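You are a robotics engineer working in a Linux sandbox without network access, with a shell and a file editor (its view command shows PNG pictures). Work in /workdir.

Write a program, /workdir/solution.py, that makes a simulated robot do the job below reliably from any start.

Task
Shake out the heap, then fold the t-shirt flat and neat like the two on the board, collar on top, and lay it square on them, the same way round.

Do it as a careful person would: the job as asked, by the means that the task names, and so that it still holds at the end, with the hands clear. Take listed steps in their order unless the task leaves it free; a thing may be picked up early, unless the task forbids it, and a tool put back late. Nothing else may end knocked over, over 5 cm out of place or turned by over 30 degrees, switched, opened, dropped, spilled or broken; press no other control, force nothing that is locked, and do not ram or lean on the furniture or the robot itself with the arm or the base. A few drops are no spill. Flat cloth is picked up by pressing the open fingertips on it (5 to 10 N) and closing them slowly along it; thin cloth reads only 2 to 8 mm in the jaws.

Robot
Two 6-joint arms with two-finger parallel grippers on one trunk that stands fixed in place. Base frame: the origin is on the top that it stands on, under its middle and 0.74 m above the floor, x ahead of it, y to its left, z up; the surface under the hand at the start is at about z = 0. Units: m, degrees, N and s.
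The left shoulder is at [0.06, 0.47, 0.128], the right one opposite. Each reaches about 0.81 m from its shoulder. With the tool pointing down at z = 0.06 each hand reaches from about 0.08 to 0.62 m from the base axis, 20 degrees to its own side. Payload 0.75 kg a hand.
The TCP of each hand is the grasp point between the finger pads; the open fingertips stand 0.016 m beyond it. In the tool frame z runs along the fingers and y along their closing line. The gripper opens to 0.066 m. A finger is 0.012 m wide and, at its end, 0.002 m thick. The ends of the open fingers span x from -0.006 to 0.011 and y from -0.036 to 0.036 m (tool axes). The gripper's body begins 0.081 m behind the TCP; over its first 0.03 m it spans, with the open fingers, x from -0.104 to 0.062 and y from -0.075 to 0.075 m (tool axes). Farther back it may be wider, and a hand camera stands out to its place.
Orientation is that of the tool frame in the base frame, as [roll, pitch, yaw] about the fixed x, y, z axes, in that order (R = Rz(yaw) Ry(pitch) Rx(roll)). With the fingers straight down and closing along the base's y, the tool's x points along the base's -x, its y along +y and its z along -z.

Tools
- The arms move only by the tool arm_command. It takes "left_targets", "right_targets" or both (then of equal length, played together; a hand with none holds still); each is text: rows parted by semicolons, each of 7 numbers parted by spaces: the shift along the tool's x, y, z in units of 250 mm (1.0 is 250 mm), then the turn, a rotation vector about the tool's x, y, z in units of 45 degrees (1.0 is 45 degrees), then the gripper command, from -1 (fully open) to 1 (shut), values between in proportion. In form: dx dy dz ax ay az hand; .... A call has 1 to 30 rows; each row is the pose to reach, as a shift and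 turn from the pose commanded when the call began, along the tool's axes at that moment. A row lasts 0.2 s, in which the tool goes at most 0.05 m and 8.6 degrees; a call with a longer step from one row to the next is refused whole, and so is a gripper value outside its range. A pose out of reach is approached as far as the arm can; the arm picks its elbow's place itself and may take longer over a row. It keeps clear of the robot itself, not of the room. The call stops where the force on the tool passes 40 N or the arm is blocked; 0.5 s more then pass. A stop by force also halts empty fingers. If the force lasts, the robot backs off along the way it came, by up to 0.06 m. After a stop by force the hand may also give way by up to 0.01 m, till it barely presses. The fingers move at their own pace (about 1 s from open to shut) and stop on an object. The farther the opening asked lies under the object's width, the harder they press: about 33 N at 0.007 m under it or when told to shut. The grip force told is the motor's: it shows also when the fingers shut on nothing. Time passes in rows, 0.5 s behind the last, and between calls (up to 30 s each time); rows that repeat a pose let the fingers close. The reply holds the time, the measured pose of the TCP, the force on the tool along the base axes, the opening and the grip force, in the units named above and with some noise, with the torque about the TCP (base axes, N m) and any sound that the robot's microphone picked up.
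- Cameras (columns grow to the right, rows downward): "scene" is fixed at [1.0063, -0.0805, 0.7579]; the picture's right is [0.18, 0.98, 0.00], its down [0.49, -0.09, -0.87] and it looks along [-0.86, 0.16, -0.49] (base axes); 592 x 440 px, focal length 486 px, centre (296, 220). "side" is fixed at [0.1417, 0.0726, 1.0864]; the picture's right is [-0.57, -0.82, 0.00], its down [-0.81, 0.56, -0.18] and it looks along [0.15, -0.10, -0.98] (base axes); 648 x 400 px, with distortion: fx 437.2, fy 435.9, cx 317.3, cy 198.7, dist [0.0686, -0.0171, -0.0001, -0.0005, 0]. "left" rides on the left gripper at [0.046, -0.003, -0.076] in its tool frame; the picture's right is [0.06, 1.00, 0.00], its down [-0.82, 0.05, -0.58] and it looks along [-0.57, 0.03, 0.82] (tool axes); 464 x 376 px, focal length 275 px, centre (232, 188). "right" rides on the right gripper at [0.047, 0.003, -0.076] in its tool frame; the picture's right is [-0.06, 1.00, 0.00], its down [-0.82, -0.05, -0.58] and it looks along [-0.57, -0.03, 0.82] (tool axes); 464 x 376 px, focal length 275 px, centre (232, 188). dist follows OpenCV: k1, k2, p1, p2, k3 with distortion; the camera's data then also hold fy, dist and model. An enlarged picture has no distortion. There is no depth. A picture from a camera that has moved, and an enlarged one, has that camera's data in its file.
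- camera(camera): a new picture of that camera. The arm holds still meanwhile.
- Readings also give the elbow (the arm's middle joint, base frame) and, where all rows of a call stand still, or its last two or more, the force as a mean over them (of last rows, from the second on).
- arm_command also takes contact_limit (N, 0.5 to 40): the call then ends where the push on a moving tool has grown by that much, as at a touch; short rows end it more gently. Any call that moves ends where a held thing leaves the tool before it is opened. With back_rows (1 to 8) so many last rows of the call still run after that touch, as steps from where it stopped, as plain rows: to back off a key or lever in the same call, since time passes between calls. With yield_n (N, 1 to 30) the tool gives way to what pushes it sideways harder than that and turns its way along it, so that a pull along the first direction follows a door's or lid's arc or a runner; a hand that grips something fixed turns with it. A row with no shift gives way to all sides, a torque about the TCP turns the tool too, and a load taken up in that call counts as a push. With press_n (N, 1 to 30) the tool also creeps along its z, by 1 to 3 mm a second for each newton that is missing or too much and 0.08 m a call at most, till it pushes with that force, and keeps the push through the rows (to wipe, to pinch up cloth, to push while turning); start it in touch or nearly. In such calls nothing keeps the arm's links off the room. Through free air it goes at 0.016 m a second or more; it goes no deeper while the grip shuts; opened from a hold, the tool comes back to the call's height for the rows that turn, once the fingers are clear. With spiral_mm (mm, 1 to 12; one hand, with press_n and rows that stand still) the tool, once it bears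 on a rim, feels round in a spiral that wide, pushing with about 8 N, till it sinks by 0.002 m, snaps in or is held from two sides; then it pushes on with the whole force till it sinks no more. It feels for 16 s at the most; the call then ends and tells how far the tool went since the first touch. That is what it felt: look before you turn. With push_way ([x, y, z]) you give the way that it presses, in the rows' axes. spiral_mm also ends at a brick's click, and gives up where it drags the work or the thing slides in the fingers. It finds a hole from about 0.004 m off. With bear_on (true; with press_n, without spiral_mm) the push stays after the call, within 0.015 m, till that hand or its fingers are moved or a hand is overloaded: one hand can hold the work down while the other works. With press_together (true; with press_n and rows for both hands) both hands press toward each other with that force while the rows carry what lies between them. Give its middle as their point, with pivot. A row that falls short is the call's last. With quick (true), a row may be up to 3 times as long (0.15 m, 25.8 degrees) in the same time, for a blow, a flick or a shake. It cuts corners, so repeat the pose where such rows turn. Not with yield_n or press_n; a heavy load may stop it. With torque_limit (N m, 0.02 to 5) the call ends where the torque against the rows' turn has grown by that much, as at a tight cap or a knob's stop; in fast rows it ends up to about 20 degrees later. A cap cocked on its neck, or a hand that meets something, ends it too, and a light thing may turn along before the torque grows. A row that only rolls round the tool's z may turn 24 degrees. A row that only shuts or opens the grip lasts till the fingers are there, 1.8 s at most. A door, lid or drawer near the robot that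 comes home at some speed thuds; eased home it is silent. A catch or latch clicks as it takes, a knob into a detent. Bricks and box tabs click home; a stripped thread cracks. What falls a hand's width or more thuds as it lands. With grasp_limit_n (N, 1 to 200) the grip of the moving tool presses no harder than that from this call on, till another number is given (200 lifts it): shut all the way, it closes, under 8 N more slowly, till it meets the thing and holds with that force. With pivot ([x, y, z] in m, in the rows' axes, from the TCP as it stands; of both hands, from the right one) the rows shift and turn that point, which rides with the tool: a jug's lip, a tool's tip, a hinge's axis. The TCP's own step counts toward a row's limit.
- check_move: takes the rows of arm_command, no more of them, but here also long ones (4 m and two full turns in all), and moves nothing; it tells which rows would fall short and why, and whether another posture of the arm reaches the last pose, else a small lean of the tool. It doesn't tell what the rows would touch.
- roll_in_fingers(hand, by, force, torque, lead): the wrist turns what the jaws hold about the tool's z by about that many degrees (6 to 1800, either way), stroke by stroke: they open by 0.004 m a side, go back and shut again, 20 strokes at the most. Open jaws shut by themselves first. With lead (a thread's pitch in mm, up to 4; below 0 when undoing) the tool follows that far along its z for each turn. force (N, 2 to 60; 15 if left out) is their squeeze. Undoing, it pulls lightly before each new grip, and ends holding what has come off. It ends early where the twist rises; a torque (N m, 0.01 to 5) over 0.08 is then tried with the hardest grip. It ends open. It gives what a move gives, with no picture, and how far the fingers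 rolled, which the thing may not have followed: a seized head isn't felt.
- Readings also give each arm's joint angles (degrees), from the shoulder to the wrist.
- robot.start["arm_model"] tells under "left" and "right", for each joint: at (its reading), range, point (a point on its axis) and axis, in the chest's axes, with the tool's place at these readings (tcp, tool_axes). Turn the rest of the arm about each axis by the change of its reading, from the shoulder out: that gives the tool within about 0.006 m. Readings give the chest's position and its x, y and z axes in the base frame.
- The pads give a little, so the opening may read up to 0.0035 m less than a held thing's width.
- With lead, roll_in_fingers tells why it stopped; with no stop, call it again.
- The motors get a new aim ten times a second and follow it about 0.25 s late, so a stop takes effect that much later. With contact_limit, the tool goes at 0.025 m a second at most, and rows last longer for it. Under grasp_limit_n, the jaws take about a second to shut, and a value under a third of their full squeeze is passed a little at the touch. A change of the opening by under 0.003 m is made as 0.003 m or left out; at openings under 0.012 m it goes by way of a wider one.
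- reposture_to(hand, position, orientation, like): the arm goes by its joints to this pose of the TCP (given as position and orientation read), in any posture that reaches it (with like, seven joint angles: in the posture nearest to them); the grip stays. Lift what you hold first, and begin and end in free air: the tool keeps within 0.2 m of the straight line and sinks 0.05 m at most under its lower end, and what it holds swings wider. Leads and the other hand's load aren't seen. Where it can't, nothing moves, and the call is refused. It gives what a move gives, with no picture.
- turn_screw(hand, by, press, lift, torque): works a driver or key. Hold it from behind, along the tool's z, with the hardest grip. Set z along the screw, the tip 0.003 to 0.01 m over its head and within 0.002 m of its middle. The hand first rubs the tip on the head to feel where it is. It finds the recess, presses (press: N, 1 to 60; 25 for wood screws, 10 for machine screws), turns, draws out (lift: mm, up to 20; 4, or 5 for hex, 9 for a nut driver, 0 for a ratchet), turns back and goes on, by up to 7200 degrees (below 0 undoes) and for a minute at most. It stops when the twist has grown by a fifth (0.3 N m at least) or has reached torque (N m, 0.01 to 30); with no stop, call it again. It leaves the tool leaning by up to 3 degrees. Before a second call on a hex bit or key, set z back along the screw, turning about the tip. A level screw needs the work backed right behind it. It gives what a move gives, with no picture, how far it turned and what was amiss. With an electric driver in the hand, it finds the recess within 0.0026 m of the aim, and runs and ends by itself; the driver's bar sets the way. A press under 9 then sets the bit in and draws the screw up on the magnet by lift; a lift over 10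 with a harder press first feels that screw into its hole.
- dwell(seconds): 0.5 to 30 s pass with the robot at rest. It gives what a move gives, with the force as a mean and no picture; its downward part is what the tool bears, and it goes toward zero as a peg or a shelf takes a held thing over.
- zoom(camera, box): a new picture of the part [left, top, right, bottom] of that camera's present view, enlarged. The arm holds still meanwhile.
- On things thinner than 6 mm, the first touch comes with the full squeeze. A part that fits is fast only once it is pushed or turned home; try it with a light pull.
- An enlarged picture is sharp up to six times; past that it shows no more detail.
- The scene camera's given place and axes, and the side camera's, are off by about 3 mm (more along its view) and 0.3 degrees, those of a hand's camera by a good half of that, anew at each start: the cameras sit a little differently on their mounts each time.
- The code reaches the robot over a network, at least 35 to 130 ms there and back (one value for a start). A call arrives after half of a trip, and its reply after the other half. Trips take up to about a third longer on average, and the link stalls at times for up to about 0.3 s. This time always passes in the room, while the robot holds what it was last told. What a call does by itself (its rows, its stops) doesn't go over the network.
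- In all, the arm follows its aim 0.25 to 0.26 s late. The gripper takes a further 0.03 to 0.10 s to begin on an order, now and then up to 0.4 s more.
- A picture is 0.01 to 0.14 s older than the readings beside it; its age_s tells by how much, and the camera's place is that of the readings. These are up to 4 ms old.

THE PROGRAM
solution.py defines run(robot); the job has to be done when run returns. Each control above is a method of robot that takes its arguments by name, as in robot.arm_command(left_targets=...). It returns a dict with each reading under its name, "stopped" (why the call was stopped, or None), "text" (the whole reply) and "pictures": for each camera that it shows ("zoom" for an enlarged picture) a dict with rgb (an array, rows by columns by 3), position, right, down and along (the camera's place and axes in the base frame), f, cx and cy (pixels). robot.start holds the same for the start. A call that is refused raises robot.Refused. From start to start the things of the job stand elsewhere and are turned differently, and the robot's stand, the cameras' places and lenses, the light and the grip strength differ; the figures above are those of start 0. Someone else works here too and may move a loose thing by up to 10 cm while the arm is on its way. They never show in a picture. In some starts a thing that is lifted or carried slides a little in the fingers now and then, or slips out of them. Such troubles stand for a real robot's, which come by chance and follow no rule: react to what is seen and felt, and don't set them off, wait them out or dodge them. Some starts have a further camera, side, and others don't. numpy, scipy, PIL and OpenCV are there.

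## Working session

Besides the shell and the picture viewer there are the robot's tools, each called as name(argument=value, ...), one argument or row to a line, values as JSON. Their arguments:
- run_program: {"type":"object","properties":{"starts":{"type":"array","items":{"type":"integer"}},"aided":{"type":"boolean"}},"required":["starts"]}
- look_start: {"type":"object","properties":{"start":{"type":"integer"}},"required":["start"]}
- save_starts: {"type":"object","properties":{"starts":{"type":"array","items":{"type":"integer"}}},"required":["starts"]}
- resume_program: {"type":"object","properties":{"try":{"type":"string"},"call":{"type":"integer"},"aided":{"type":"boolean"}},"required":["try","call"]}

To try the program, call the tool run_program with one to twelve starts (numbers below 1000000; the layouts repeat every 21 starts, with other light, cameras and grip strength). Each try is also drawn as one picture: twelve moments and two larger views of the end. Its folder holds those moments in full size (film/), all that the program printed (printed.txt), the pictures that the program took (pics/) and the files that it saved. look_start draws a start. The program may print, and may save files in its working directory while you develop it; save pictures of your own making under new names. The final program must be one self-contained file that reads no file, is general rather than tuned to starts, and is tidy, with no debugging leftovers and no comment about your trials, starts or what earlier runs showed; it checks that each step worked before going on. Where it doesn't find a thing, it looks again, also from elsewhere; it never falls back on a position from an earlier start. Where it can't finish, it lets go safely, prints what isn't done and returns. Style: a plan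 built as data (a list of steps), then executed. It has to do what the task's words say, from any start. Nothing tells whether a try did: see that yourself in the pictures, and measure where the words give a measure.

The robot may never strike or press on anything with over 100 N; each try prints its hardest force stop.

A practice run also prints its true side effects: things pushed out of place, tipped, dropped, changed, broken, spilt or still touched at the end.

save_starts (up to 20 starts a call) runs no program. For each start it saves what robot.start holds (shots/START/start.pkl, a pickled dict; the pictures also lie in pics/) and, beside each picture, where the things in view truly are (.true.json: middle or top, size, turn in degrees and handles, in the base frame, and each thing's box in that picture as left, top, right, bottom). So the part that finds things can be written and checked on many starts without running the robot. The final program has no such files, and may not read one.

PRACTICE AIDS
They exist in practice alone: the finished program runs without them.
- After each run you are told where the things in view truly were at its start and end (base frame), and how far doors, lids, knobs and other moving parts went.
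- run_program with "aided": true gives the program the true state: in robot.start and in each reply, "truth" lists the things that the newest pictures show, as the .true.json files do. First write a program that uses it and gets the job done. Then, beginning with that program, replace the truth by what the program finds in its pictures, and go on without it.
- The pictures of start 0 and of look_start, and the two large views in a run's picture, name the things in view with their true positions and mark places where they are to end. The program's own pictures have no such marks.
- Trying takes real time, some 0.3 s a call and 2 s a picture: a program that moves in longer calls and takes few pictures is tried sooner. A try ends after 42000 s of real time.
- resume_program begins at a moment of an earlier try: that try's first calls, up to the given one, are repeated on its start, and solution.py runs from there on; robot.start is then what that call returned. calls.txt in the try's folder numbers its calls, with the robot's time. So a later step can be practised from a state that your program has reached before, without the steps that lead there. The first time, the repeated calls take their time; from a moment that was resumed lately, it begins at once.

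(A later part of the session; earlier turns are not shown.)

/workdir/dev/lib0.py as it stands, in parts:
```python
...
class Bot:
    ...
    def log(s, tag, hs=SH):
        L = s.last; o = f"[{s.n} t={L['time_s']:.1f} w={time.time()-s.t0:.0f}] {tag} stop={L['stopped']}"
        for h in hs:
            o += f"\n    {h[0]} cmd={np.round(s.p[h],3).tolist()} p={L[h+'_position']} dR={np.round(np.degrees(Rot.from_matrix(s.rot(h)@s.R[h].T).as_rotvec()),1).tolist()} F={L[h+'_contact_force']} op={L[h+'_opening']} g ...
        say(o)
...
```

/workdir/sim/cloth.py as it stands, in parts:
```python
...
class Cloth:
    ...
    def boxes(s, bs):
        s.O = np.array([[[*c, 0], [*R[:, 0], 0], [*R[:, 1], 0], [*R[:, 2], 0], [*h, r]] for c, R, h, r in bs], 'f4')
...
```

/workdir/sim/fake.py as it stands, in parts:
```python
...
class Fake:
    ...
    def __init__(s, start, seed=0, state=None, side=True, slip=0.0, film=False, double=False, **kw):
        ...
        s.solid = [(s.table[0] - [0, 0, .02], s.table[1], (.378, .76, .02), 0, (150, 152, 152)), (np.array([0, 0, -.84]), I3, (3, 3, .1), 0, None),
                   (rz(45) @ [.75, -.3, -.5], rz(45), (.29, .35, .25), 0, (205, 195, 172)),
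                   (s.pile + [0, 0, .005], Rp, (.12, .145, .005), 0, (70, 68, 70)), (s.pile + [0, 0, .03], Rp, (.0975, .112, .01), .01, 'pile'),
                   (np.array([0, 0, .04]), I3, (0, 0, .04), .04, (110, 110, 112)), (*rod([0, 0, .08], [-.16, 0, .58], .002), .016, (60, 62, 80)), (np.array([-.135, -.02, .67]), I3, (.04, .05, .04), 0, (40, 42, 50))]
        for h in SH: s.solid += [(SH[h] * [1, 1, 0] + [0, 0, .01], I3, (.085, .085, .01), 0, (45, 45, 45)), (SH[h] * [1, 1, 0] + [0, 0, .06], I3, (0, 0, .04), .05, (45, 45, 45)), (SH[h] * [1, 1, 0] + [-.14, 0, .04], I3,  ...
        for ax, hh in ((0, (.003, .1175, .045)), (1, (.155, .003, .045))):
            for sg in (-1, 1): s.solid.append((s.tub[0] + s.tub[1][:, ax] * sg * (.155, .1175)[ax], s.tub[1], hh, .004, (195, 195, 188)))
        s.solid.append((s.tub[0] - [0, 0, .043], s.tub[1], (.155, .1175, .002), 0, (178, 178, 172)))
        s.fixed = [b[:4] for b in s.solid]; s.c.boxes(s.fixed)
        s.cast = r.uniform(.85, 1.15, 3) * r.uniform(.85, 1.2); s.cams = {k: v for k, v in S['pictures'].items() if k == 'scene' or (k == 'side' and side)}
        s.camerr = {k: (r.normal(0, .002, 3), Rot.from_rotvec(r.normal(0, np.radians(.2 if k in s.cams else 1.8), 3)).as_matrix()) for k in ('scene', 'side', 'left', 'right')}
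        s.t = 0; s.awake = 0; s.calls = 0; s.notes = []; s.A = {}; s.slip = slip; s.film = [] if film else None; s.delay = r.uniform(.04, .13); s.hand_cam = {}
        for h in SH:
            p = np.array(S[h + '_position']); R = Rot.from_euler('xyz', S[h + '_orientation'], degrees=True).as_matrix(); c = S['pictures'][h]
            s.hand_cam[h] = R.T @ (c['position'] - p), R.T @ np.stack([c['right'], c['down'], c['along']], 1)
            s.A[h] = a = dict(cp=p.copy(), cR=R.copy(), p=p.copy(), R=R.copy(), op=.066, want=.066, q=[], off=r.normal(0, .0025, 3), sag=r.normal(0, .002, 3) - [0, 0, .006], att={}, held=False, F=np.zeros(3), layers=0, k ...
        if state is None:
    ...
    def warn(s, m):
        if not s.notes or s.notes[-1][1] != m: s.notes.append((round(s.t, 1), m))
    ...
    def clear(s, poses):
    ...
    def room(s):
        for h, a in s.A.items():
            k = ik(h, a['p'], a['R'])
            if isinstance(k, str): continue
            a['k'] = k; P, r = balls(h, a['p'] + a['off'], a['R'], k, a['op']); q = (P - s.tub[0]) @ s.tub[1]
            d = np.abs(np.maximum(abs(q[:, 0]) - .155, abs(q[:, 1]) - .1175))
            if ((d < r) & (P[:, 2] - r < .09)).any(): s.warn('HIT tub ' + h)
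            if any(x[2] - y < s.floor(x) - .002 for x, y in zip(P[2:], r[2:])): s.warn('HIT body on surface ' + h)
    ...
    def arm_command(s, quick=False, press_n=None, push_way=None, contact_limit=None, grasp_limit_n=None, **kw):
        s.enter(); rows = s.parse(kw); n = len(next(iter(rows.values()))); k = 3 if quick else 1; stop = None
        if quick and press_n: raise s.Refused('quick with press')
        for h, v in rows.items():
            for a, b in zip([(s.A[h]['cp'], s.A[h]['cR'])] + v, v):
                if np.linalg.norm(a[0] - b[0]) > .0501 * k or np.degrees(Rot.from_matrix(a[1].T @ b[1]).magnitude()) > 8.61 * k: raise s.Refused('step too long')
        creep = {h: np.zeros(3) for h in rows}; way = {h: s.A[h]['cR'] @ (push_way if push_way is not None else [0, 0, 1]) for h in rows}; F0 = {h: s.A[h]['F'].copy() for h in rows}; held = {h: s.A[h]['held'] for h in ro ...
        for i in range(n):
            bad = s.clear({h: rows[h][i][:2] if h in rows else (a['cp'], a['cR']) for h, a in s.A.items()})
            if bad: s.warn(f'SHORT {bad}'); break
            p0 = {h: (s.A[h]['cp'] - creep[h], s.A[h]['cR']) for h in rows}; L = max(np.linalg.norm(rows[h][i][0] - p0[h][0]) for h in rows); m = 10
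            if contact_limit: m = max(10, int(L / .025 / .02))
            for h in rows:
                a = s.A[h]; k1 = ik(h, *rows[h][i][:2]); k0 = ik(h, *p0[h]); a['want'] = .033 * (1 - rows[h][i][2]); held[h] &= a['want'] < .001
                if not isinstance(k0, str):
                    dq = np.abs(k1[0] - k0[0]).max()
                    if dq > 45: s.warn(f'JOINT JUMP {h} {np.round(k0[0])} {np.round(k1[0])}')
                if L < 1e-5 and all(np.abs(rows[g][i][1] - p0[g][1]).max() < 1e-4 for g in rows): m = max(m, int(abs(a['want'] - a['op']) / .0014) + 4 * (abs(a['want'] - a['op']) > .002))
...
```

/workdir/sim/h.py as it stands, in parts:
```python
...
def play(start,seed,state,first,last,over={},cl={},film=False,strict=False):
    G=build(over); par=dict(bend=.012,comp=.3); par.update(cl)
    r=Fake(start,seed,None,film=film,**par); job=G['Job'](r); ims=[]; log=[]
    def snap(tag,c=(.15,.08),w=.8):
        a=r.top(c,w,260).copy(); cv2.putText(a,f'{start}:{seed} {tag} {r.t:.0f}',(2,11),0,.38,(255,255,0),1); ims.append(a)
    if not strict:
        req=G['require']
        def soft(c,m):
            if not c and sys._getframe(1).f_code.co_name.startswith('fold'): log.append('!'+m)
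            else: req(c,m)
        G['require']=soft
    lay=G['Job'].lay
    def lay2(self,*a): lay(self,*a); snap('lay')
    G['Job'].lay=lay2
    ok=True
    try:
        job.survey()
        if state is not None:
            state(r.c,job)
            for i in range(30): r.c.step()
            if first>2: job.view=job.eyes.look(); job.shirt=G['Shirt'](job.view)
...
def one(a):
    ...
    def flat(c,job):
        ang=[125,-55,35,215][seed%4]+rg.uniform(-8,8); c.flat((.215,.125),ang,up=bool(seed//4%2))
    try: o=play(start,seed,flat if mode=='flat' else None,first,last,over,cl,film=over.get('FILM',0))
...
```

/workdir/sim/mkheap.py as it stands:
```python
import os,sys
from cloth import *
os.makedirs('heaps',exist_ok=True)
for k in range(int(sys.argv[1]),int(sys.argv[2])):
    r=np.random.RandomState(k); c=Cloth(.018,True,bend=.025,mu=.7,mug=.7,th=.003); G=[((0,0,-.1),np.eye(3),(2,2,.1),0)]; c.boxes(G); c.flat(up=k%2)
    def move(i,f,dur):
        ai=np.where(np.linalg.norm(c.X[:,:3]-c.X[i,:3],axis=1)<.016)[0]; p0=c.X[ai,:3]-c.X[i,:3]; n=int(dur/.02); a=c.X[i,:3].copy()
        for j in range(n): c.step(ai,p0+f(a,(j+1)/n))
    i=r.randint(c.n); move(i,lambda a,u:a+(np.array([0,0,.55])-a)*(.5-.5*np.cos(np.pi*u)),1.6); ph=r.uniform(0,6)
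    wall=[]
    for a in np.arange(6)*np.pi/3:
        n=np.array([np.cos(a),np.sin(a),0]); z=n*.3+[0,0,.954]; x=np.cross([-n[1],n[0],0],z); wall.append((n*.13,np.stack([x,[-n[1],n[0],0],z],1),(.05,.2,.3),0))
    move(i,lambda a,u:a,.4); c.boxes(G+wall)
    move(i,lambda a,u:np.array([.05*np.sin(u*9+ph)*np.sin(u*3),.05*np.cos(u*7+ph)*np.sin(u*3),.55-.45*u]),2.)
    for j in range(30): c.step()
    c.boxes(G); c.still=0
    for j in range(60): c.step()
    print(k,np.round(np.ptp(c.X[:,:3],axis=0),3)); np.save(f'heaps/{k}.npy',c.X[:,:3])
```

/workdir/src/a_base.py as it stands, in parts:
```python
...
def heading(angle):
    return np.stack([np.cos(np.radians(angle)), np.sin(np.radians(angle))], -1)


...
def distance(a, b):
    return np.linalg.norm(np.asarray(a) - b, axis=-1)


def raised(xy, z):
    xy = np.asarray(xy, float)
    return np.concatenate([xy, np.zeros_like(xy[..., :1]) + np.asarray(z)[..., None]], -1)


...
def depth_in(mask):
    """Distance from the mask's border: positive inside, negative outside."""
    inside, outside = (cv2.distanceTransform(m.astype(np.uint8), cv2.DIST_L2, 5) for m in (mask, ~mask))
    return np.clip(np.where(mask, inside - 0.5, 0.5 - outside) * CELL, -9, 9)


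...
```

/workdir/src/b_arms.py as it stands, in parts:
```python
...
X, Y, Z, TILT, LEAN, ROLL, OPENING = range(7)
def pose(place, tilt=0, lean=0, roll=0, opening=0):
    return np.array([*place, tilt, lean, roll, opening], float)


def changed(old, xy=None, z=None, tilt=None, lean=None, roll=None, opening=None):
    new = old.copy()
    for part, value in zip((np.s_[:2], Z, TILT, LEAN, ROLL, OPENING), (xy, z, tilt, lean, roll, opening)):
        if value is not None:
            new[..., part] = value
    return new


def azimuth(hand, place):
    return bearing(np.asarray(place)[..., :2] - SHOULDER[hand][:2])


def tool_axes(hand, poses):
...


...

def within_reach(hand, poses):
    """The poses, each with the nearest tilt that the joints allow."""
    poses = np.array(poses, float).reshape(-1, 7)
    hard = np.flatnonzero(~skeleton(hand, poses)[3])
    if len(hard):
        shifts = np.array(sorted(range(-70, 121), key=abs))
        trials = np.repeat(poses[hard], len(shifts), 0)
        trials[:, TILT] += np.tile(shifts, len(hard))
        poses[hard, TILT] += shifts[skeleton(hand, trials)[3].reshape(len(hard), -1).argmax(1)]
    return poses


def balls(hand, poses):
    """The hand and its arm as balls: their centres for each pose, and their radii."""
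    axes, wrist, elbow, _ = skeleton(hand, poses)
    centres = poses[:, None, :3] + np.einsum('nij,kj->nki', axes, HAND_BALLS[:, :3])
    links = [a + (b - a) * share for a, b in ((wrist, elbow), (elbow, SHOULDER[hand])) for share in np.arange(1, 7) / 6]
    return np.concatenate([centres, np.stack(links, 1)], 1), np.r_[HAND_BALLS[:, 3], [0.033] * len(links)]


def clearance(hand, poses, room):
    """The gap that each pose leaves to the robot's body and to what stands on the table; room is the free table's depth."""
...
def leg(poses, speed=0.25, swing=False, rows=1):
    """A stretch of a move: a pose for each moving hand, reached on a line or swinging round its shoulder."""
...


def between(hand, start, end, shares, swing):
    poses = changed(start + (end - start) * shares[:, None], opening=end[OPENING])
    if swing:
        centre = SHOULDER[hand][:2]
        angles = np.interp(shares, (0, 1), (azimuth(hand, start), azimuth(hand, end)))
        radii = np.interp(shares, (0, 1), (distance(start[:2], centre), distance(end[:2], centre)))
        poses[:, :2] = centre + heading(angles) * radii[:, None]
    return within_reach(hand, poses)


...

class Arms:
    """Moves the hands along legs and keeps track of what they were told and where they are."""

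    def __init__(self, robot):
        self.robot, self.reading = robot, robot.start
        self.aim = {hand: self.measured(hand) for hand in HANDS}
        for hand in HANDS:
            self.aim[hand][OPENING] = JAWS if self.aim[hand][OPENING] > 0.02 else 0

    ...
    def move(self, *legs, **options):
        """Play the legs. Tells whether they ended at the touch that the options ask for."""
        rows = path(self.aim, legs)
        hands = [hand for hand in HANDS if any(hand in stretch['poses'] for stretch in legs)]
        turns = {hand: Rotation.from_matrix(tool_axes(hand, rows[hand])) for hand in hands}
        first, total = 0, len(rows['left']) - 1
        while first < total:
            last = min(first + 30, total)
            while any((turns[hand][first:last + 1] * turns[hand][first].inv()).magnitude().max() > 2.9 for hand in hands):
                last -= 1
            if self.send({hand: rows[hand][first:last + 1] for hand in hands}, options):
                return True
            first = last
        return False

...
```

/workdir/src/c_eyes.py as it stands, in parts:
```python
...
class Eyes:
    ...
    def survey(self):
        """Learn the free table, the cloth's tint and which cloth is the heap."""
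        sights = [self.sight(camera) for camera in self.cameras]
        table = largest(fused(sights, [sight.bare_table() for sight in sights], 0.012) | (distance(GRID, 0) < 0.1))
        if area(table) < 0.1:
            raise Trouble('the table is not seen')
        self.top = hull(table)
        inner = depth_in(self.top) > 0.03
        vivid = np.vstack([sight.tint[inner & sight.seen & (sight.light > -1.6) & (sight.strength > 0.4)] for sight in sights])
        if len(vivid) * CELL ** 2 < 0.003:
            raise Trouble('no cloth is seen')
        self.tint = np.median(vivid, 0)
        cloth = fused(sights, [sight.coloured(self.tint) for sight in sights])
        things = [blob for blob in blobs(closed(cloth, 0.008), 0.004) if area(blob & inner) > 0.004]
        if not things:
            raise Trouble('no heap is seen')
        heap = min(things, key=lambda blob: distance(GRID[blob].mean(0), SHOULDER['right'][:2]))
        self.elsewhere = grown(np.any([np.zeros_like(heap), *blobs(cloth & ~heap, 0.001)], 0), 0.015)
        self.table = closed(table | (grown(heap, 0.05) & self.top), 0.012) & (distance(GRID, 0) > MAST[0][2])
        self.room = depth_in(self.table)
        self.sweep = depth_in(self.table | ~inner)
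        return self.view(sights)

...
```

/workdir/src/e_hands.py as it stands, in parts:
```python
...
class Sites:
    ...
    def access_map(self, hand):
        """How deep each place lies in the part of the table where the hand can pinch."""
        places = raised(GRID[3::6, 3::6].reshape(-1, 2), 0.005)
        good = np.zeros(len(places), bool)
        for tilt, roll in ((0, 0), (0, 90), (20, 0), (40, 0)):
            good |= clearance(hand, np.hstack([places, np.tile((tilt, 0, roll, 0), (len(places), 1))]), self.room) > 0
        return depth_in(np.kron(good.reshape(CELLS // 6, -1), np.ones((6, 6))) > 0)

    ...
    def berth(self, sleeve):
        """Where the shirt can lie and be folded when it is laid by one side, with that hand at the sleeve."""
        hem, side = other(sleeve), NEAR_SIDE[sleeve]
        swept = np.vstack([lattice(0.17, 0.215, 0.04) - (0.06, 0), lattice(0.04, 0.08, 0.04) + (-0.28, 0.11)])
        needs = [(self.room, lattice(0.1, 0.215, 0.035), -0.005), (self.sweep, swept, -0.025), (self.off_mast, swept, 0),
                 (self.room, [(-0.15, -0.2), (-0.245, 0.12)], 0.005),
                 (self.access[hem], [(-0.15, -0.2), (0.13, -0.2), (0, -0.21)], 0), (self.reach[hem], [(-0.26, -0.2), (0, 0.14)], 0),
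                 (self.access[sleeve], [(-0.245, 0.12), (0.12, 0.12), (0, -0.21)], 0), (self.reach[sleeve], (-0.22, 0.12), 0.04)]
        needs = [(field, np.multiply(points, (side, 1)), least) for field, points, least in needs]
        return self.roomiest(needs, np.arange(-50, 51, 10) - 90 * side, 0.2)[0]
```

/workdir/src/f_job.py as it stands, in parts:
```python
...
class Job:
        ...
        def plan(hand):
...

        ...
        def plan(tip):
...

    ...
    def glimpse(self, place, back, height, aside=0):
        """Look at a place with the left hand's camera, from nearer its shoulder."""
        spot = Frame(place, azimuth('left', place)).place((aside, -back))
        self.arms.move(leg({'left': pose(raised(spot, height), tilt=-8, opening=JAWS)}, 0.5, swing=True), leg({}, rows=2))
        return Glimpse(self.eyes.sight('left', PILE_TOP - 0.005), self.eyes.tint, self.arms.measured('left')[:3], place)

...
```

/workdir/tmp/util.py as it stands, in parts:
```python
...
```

```bash
cd /workdir/sim && sed -e "s/'heaps'/'heaps1'/; s#heaps/{k}#heaps1/{k}#; s/Cloth(.018,True,bend=.025/Cloth(.018,False,comp=.3,bend=.025/" mkheap.py > mkheap1.py && OPENBLAS_NUM_THREADS=1 python mkheap1.py 0 10 && time python h.py 4 7 flat 0:0 0:1 12:2 12:3 FILM=1 bend=.02
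```

```text
0 [0.25  0.257 0.056]
1 [0.227 0.255 0.053]
2 [0.255 0.286 0.083]
3 [0.266 0.217 0.067]
4 [0.325 0.269 0.058]
5 [0.234 0.234 0.078]
6 [0.239 0.252 0.067]
7 [0.219 0.27  0.089]
8 [0.257 0.241 0.064]
9 [0.324 0.271 0.075]
0:0 t=4 awake=2 calls=8 wall=2 ['TROUBLE a move fell short @fold_first_side:136/pinch:68/move:152/send:179'] [(3.3, 'SHORT (\'left\', "the arm would meet the robot\'s body")')]
0:1 t=20 awake=16 calls=19 wall=5 ['TROUBLE there is no way to take hold of the shirt @fold_first_side:134/cheapest_of:17/soft:23/require:8'] []
12:2 t=9 awake=5 calls=12 wall=3 ['TROUBLE there is no room for the hands @fold_first_side:137/lay2:26/lay:90/carry:97/route:89/cheapest:47'] []
12:3 t=2 awake=1 calls=7 wall=2 ['TROUBLE there is no way to take hold of the shirt @fold_first_side:134/cheapest_of:17/soft:23/require:8'] []
real	0m7.799s
user	0m12.947s
sys	0m0.328s
```

```bash
cd /workdir && python - <<'EOF'
s=open('src/b_arms.py').read()
a=s.index("def within_reach("); b=s.index("def balls(")
s=s[:a]+s[b:]
a=s.index("def between("); b=s.index("class Arms:")
s=s[:a]+'''def between(hand, start, end, swing, room):
    """Poses from start to end, tilted and leant as little and as smoothly as it takes to keep in reach and clear."""
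    shares = np.linspace(0, 1, 21)
    poses = changed(start + (end - start) * shares[:, None], opening=end[OPENING])
    if swing:
        centre = SHOULDER[hand][:2]
        angles = np.interp(shares, (0, 1), (azimuth(hand, start), azimuth(hand, end)))
        radii = np.interp(shares, (0, 1), (distance(start[:2], centre), distance(end[:2], centre)))
        poses[:, :2] = centre + heading(angles) * radii[:, None]
    gaps = clearance(hand, poses, room)
    if gaps.min() >= min(gaps[0], gaps[-1], 0.012) - 0.002 > -0.02:
        return poses
    shifts = np.array([pose((0, 0, 0), tilt, lean) for tilt in range(-56, 81, 8) for lean in range(-36, 37, 12)])
    trials = (poses[1:-1, None] + shifts).reshape(-1, 7)
    trials[abs(trials[:, LEAN]) < 6, LEAN] = 0
    costs = 2000 * np.clip(0.012 - clearance(hand, trials, room), 0, 0.05).reshape(-1, len(shifts)) + distance(shifts, 0) / 50
    changes = (distance(shifts[:, None], shifts) / 12) ** 2
    unshifted = (distance(shifts, 0) / 12) ** 2
    totals = [unshifted + costs[0]]
    for cost in costs[1:]:
        totals.append((totals[-1] + changes).min(1) + cost)
    onward = unshifted
    for i in reversed(range(len(costs))):
        best = np.argmin(totals[i] + onward)
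        poses[i + 1], onward = trials[i * len(shifts) + best], changes[best]
    return poses


def path(start, legs, room):
    """The poses of each hand, row by row, from the start poses on."""
    rows = {hand: start[hand][None] for hand in HANDS}
    for stretch in legs:
        fine = {hand: between(hand, rows[hand][-1], end, stretch['swing'], room) for hand, end in stretch['poses'].items()}
        step, turn = min(stretch['speed'] * ROW_TIME, 0.14), np.clip(stretch['speed'] * 50, 7.5, 22)
        effort = 1e-6
        for hand, poses in fine.items():
            turns = Rotation.from_matrix(tool_axes(hand, poses))
            effort = np.maximum(effort, distance(poses[1:, :3], poses[:-1, :3]) / step)
            effort = np.maximum(effort, np.degrees((turns[1:] * turns[:-1].inv()).magnitude()) / turn)
        effort = np.r_[0, effort.cumsum()]
        count = max(stretch['rows'], int(np.ceil(effort[-1] - 0.02)))
        marks = np.arange(1, count + 1) / count * effort[-1]
        for hand in HANDS:
            new = np.column_stack([np.interp(marks, effort, part) for part in fine[hand].T]) if hand in fine else [rows[hand][-1]] * count
            rows[hand] = np.vstack([rows[hand], new])
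    return rows


'''+s[b:]
s=s.replace("        self.robot, self.reading = robot, robot.start\n","        self.robot, self.reading, self.room = robot, robot.start, np.ones((CELLS, CELLS))\n")
s=s.replace("rows = path(self.aim, legs)","rows = path(self.aim, legs, self.room)")
open('src/b_arms.py','w').write(s)
s=open('src/c_eyes.py').read()
s=s.replace("self.room = depth_in(self.table)","self.room = self.arms.room = depth_in(self.table)")
open('src/c_eyes.py','w').write(s)
s=open('src/f_job.py').read()
s=s.replace("self.arms.move(leg({'left': pose(raised(spot, height), tilt=-8, opening=JAWS)}, 0.5, swing=True), leg({}, rows=2))","there = {'left': pose(raised(spot, height), tilt=-8, opening=JAWS)}\n        self.arms.move(leg(there, 0.5, swing=True), leg(there, rows=2))")
open('src/f_job.py','w').write(s)
s=open('sim/h.py').read()
s=s.replace("    lay=G['Job'].lay\n","""    co=G['cheapest_of']
    def co2(plan,choices):
        why=[]
        def p2(*c):
            try: o=plan(*c); why.append(round(float(o[0]),1)); return o
            except G['Trouble'] as e: why.append(str(e)[:22]); raise
        try: return co(p2,choices)
        finally:
            if over.get('WHY') : log.append(why)
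    G['cheapest_of']=co2
    ch=G['Hands'].cheapest
    def ch2(self,options):
        try: return ch(self,options)
        except G['Trouble']:
            if over.get('WHY'): log.append({h:(p[0,:3].round(2).tolist(),round(float(G['clearance'](h,p,self.eyes.room).max()),3),round(float(abs(p[:,5]).min()))) for h,(p,c) in options.items()})
            raise
    G['Hands'].cheapest=ch2
    lay=G['Job'].lay
""")
s=s.replace("ang=[125,-55,35,215][seed%4]+rg.uniform(-8,8); c.flat((.215,.125),ang,up=bool(seed//4%2))","ang=[125,-55,35,215][seed%4]+rg.uniform(-8,8); c.flat([(.18,.15),(.19,.14),(.22,.16),(.19,.14)][seed%4],ang,up=bool(seed//4%2))")
open('sim/h.py','w').write(s)
EOF
cd sim; time python h.py 4 7 flat 0:0 0:1 12:2 12:3 FILM=1 bend=.02 WHY=1
```

```text
0:0 t=4 awake=2 calls=8 wall=3 [[2.8, 'the arms would cross', 15.2, 'the arms would cross'], 'TROUBLE a move fell short @fold_first_side:136/pinch:68/move:156/send:183'] [(3.3, 'SHORT (\'left\', "the arm would meet the robot\'s body")')]
0:1 t=21 awake=17 calls=20 wall=6 [{'right': ([0.45, 0.17, 0.0], -1.0, 3), 'left': ([0.21, 0.4, 0.0], -0.004, 2)}, ['the arms would cross', 'there is no room for t', 'the arms would cross', 2.4], 'TROUBLE a move fell short @fold_second_side:159/pinch:68/move:156/send:183'] [(6.3, 'JOINT JUMP right [  76.    7.  135.   66.   28. -104.] [ 81.   0. 124.  25.  39. -56.]'), (20.8, "SHORT ('right', 'the arm is stretched')")]
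12:2 t=3 awake=2 calls=8 wall=2 [{'right': ([0.46, 0.03, 0.0], -0.017, 2), 'left': ([0.13, -0.08, 0.0], 0.04, 3)}, ['that side cannot be ta', 'that side cannot be ta', 2.9, 'there is no room for t'], 'TROUBLE a move fell short @fold_first_side:136/pinch:68/move:156/send:183'] [(2.6, "SHORT ('left', 'the arm is stretched')")]
12:3 t=11 awake=7 calls=12 wall=3 [['the arms would cross', 14.1, 'that side cannot be ta', 'that side cannot be ta'], {'right': ([0.02, -0.13, 0.12], 0.075, 5), 'left': ([-0.08, 0.19, 0.04], -0.008, 10)}, 'TROUBLE there is no room for the hands @fold_first_side:137/lay2:43/lay:90/carry:97/route:89/ch2:37/cheapest:47'] []
real	0m8.810s
user	0m14.243s
sys	0m0.493s
```

```bash
cd /workdir && python - <<'EOF'
s=open('src/b_arms.py').read()
s=s.replace('''def between(hand, start, end, swing, room):
    """Poses from start to end, tilted and leant as little and as smoothly as it takes to keep in reach and clear."""
    shares = np.linspace(0, 1, 21)
''','''SHIFTS = np.array([pose((0, 0, 0), tilt, lean) for tilt in range(-56, 81, 8) for lean in range(-36, 37, 12)])


def shifted(hand, poses, room):
    """Each pose tilted and leant in various ways, and what each way costs in turn and in lack of room."""
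    trials = (poses[:, None] + SHIFTS).reshape(-1, 7)
    trials[abs(trials[:, LEAN]) < 6, LEAN] = 0
    gaps = clearance(hand, trials, room).reshape(len(poses), -1)
    return trials.reshape(len(poses), -1, 7), 2000 * np.clip(0.015 - gaps, 0, 0.06) + distance(SHIFTS, 0) / 50


def between(hand, start, end, swing, room):
    """Poses from start to end, tilted and leant as little and as smoothly as it takes to keep in reach and clear."""
    if clearance(hand, end[None], room) < -0.01:
        trials, costs = shifted(hand, end[None], room)
        end = trials[0, costs.argmin()]
    shares = np.linspace(0, 1, 21)
''')
a=s.index("    shifts = np.array([pose((0, 0, 0), tilt, lean) for tilt in range(-56, 81, 8) for lean in range(-36, 37, 12)])\n    trials"); b=s.index("def path(")
s=s[:a]+'''    trials, costs = shifted(hand, poses[1:-1], room)
    changes, onward = (distance(SHIFTS[:, None], SHIFTS) / 12) ** 2, (distance(SHIFTS, 0) / 12) ** 2
    totals = [onward + costs[0]]
    for cost in costs[1:]:
        totals.append((totals[-1] + changes).min(1) + cost)
    for i in reversed(range(len(costs))):
        best = np.argmin(totals[i] + onward)
        poses[i + 1], onward = trials[i, best], changes[best]
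    return poses


'''+s[b:]
open('src/b_arms.py','w').write(s)
s=open('src/e_hands.py').read()
s=s.replace("return depth_in(np.kron(good.reshape(CELLS // 6, -1), np.ones((6, 6))) > 0)","return 3 * depth_in(np.kron(good.reshape(CELLS // 6, -1), np.ones((6, 6))) > 0)")
s=s.replace("(0.13, -0.2), (0, -0.21)], 0)","(0.14, -0.2), (0, -0.21)], 0.01)")
open('src/e_hands.py','w').write(s)
s=open('sim/fake.py').read()
s=s.replace("if bad: s.warn(f'SHORT {bad}'); break","if bad: s.warn(f'SHORT {bad} row {i}/{n} {rows[bad[0]][i][0].round(2) if bad[0] in rows else 0} {rows[bad[0]][i][1][:,2].round(2) if bad[0] in rows else 0}'); break")
open('sim/fake.py','w').write(s)
EOF
cd sim; time python h.py 4 7 flat 0:0 0:1 12:2 12:3 FILM=1 bend=.02 WHY=1
```

```text
0:0 t=23 awake=16 calls=20 wall=6 [[2.9, 'the arms would cross', 15.4, 'the arms would cross'], {'left': ([0.3, -0.22, 0.0], -0.03, 3), 'right': ([0.13, -0.3, 0.0], 0.034, 0)}, 'TROUBLE there is no room for the hands @fold_second_side:158/pinches:60/ch2:37/cheapest:47'] []
0:1 t=24 awake=19 calls=23 wall=7 [{'left': ([0.45, 0.17, 0.0], -0.003, 3), 'right': ([0.21, 0.4, 0.0], -1.0, 2)}, {'right': ([0.45, 0.17, 0.0], -1.0, 3), 'left': ([0.21, 0.4, 0.0], -0.004, 2)}, ['there is no room for t', 'there is no room for t', 'the arms would cross', 2.4], {'right': ([0.51, 0.03, 0.04], 0.012, 5), 'left': ([0.28, 0.32, 0.02], -0.001, 2)}, 'TROUBLE there is no room for the hands @fold_second_side:160/carry:97/route:89/ch2:37/cheapest:47'] [(6.3, 'JOINT JUMP right [  76.    7.  135.   66.   28. -104.] [ 81.   0. 124.  25.  39. -56.]')]
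12:2 t=22 awake=20 calls=19 wall=7 [{'right': ([0.46, 0.03, 0.0], -0.017, 2), 'left': ([0.13, -0.08, 0.0], 0.04, 3)}, ['that side cannot be ta', 'that side cannot be ta', 2.9, 'there is no room for t'], ['that side cannot be ta', 'that side cannot be ta'], 'TROUBLE there is no way to take hold of the shirt @fold_first_side:134/co2:31/cheapest_of:17/soft:23/require:8'] [(7.6, 'JOINT JUMP left [-46.   1.  38.   0.  70.  54.] [-46. -16.  85.   1.  40.  53.]'), (7.8, 'JOINT JUMP left [-46. -16.  85.   1.  40.  53.] [-46.   1.  38.   0.  70.  54.]'), (8.0, 'JOINT JUMP left [-46.   1.  38.   0.  70.  54.] [-46. -16.  85.   1.  40.  53.]'), (8.2, 'JOINT JUMP left [-46. -16.  85.   1.  40.  53.] [-46.   1.  38.   0.  70.  54.]'), (18.9, 'SHORT (\'right\', "the arm would meet the robot\'s body") row 25/26 [0.01 0.08 0.03] [-0.11 -0.01 -0.99]')]
12:3 t=24 awake=19 calls=19 wall=6 [['the arms would cross', 14.1, 'that side cannot be ta', 'that side cannot be ta'], ['that side cannot be ta', 'that side cannot be ta'], 'TROUBLE there is no way to take hold of the shirt @fold_first_side:134/co2:31/cheapest_of:17/soft:23/require:8'] []
real	0m13.626s
user	0m25.619s
sys	0m0.484s
```

View /workdir/tmp/o.png

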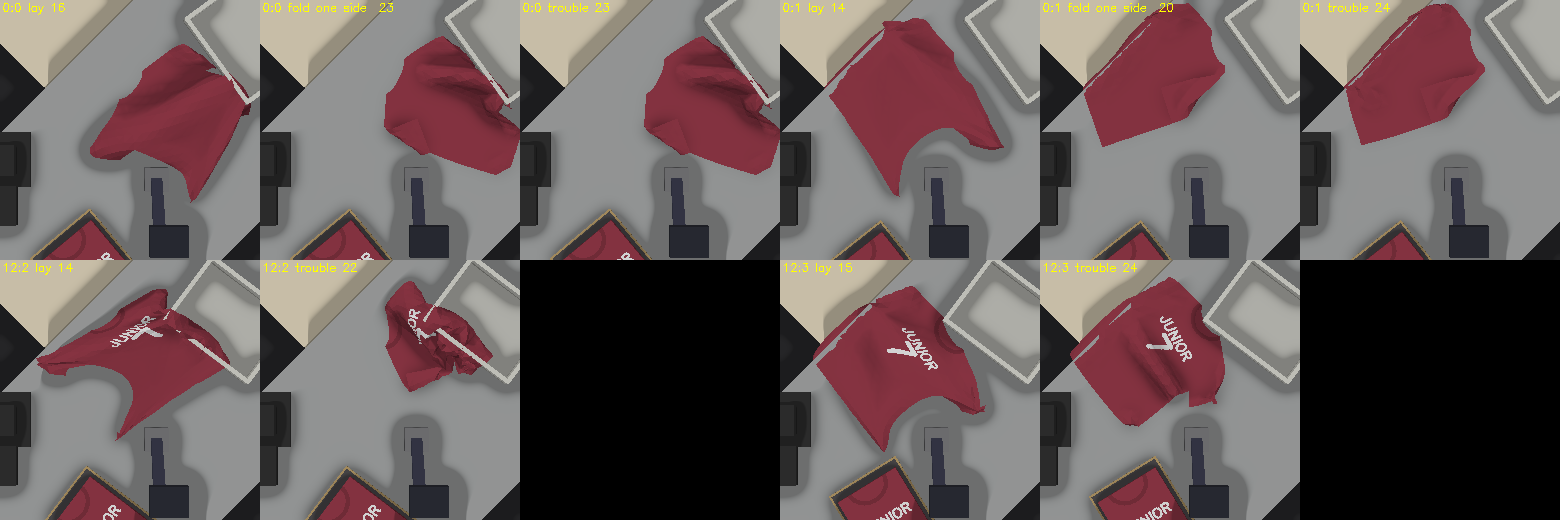

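```bash
cd /workdir/sim && python - <<'EOF'
s=open('fake.py').read()
s=s.replace("s.fixed = [b[:4] for b in s.solid]; s.c.boxes(s.fixed)","""s.fixed = [b[:4] for b in s.solid[:-5]] + [(s.tub[0] - [0, 0, .05], s.tub[1], (.135, .0975, .075), .02)]
        s.fixed[0] = (s.table[0] - [0, 0, .03], s.table[1], (.36, .74, .001), .029); s.fixed[4] = (s.pile + [0, 0, .01], Rp, (.0875, .102, .02), .02); s.c.boxes(s.fixed)""")
open('fake.py','w').write(s)
s=open('h.py').read()
s=s.replace("par=dict(bend=.012,comp=.3)","par=dict(bend=.008,comp=.12)")
open('h.py','w').write(s)
EOF
time python h.py 4 7 flat 0:0 0:1 12:2 12:3 FILM=1 WHY=1
```

```text
0:0 t=34 awake=23 calls=29 wall=9 [{'left': ([0.29, 0.31, 0.0], -0.004, 3), 'right': ([0.41, 0.08, 0.0], 0.037, 5)}, [11.0, 'the arms would cross', 'there is no room for t', 'the arms would cross'], '!the sides are not folded in neatly', 'size [0.185 0.425]', {'left': ([0.1, -0.21, 0.08], 0.077, 1), 'right': ([-0.01, -0.13, 0.08], 0.076, 5)}, ['there is no room for t', 6.3], 'TROUBLE a move fell short @fold_across:178/pinch:68/move:165/send:192'] [(33.6, 'SHORT (\'left\', "the arm would meet the robot\'s body") row 8/12 [-0.   -0.14  0.17] [ 0.44 -0.56 -0.7 ]')]
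0:1 t=45 awake=33 calls=41 wall=15 [{'left': ([0.45, 0.17, 0.0], -0.003, 3), 'right': ([0.2, 0.39, 0.0], -1.0, 2)}, {'right': ([0.45, 0.17, 0.0], -1.0, 3), 'left': ([0.2, 0.39, 0.0], 0.008, 2)}, ['there is no room for t', 'there is no room for t', 'the arms would cross', 10.4], '!the sides are not folded in neatly', 'size [0.19  0.422]', {'left': ([0.06, 0.15, 0.08], 0.093, 9), 'right': ([0.18, 0.22, 0.08], 0.097, 9)}, ['there is no room for t', 5.3], '!the shirt is not folded square', 'size [0.192 0.229]', {'left': ([-0.38, 0.13, 0.07], -0.027, 10)}, 'TROUBLE there is no room for the hands @stack:221/carry:97/route:89/ch2:37/cheapest:47'] [(6.3, 'JOINT JUMP right [  76.    7.  135.   66.   28. -104.] [ 81.   0. 124.  25.  39. -56.]')]
12:2 t=67 awake=46 calls=53 wall=17 [{'right': ([0.46, 0.03, 0.0], -0.017, 2), 'left': ([0.13, -0.08, 0.0], 0.04, 3)}, ['that side cannot be ta', 'that side cannot be ta', 2.9, 'there is no room for t'], {'right': ([0.44, 0.02, 0.0], -0.012, 1), 'left': ([0.14, -0.1, 0.0], 0.04, 0)}, [2.4, 'there is no room for t'], 'size [0.212 0.417]', {'left': ([0.1, -0.04, 0.0], 0.034, 0), 'right': ([0.01, 0.08, 0.0], 0.003, 0)}, ['there is no room for t', 6.5], '!the shirt is not folded square', 'size [0.225 0.222]', {'left': ([-0.31, 0.11, 0.07], -0.027, 1)}, 'TROUBLE there is no room for the hands @stack:221/carry:97/route:89/ch2:37/cheapest:47'] [(7.6, 'JOINT JUMP left [-46.   1.  39.   0.  70.  53.] [-46. -16.  85.   0.  40.  53.]'), (7.8, 'JOINT JUMP left [-46. -16.  85.   0.  40.  53.] [-46.   1.  39.   0.  70.  53.]'), (8.0, 'JOINT JUMP left [-46.   1.  39.   0.  70.  53.] [-46. -16.  85.   0.  40.  53.]'), (8.2, 'JOINT JUMP left [-46. -16.  85.   0.  40.  53.] [-46.   1.  39.   0.  70.  53.]'), (28.0, 'JOINT JUMP left [-49.   2.  38.   0.  70.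  65.] [-49. -15.  85.   1.  40.  64.]')]
12:3 t=66 awake=41 calls=53 wall=16 [{'left': ([-0.05, 0.26, 0.0], 0.034, 2), 'right': ([0.26, 0.36, 0.0], -1.0, 3)}, {'right': ([-0.05, 0.26, 0.0], -0.03, 2), 'left': ([0.26, 0.36, 0.0], -0.003, 4)}, ['the arms would cross', 6.1, 'there is no room for t', 'there is no room for t'], ['the arms would cross', 5.4], '!the sides are not folded in neatly', 'size [0.189 0.416]', {'left': ([0.03, 0.22, 0.0], 0.04, 1), 'right': ([0.16, 0.27, 0.0], -1.0, 0)}, ['there is no room for t', 7.1], 'size [0.202 0.225]', {'left': ([-0.31, 0.11, 0.07], -0.027, 3)}, 'TROUBLE there is no room for the hands @stack:221/carry:97/route:89/ch2:37/cheapest:47'] []
real	0m31.026s
user	0m55.430s
sys	0m0.730s
```

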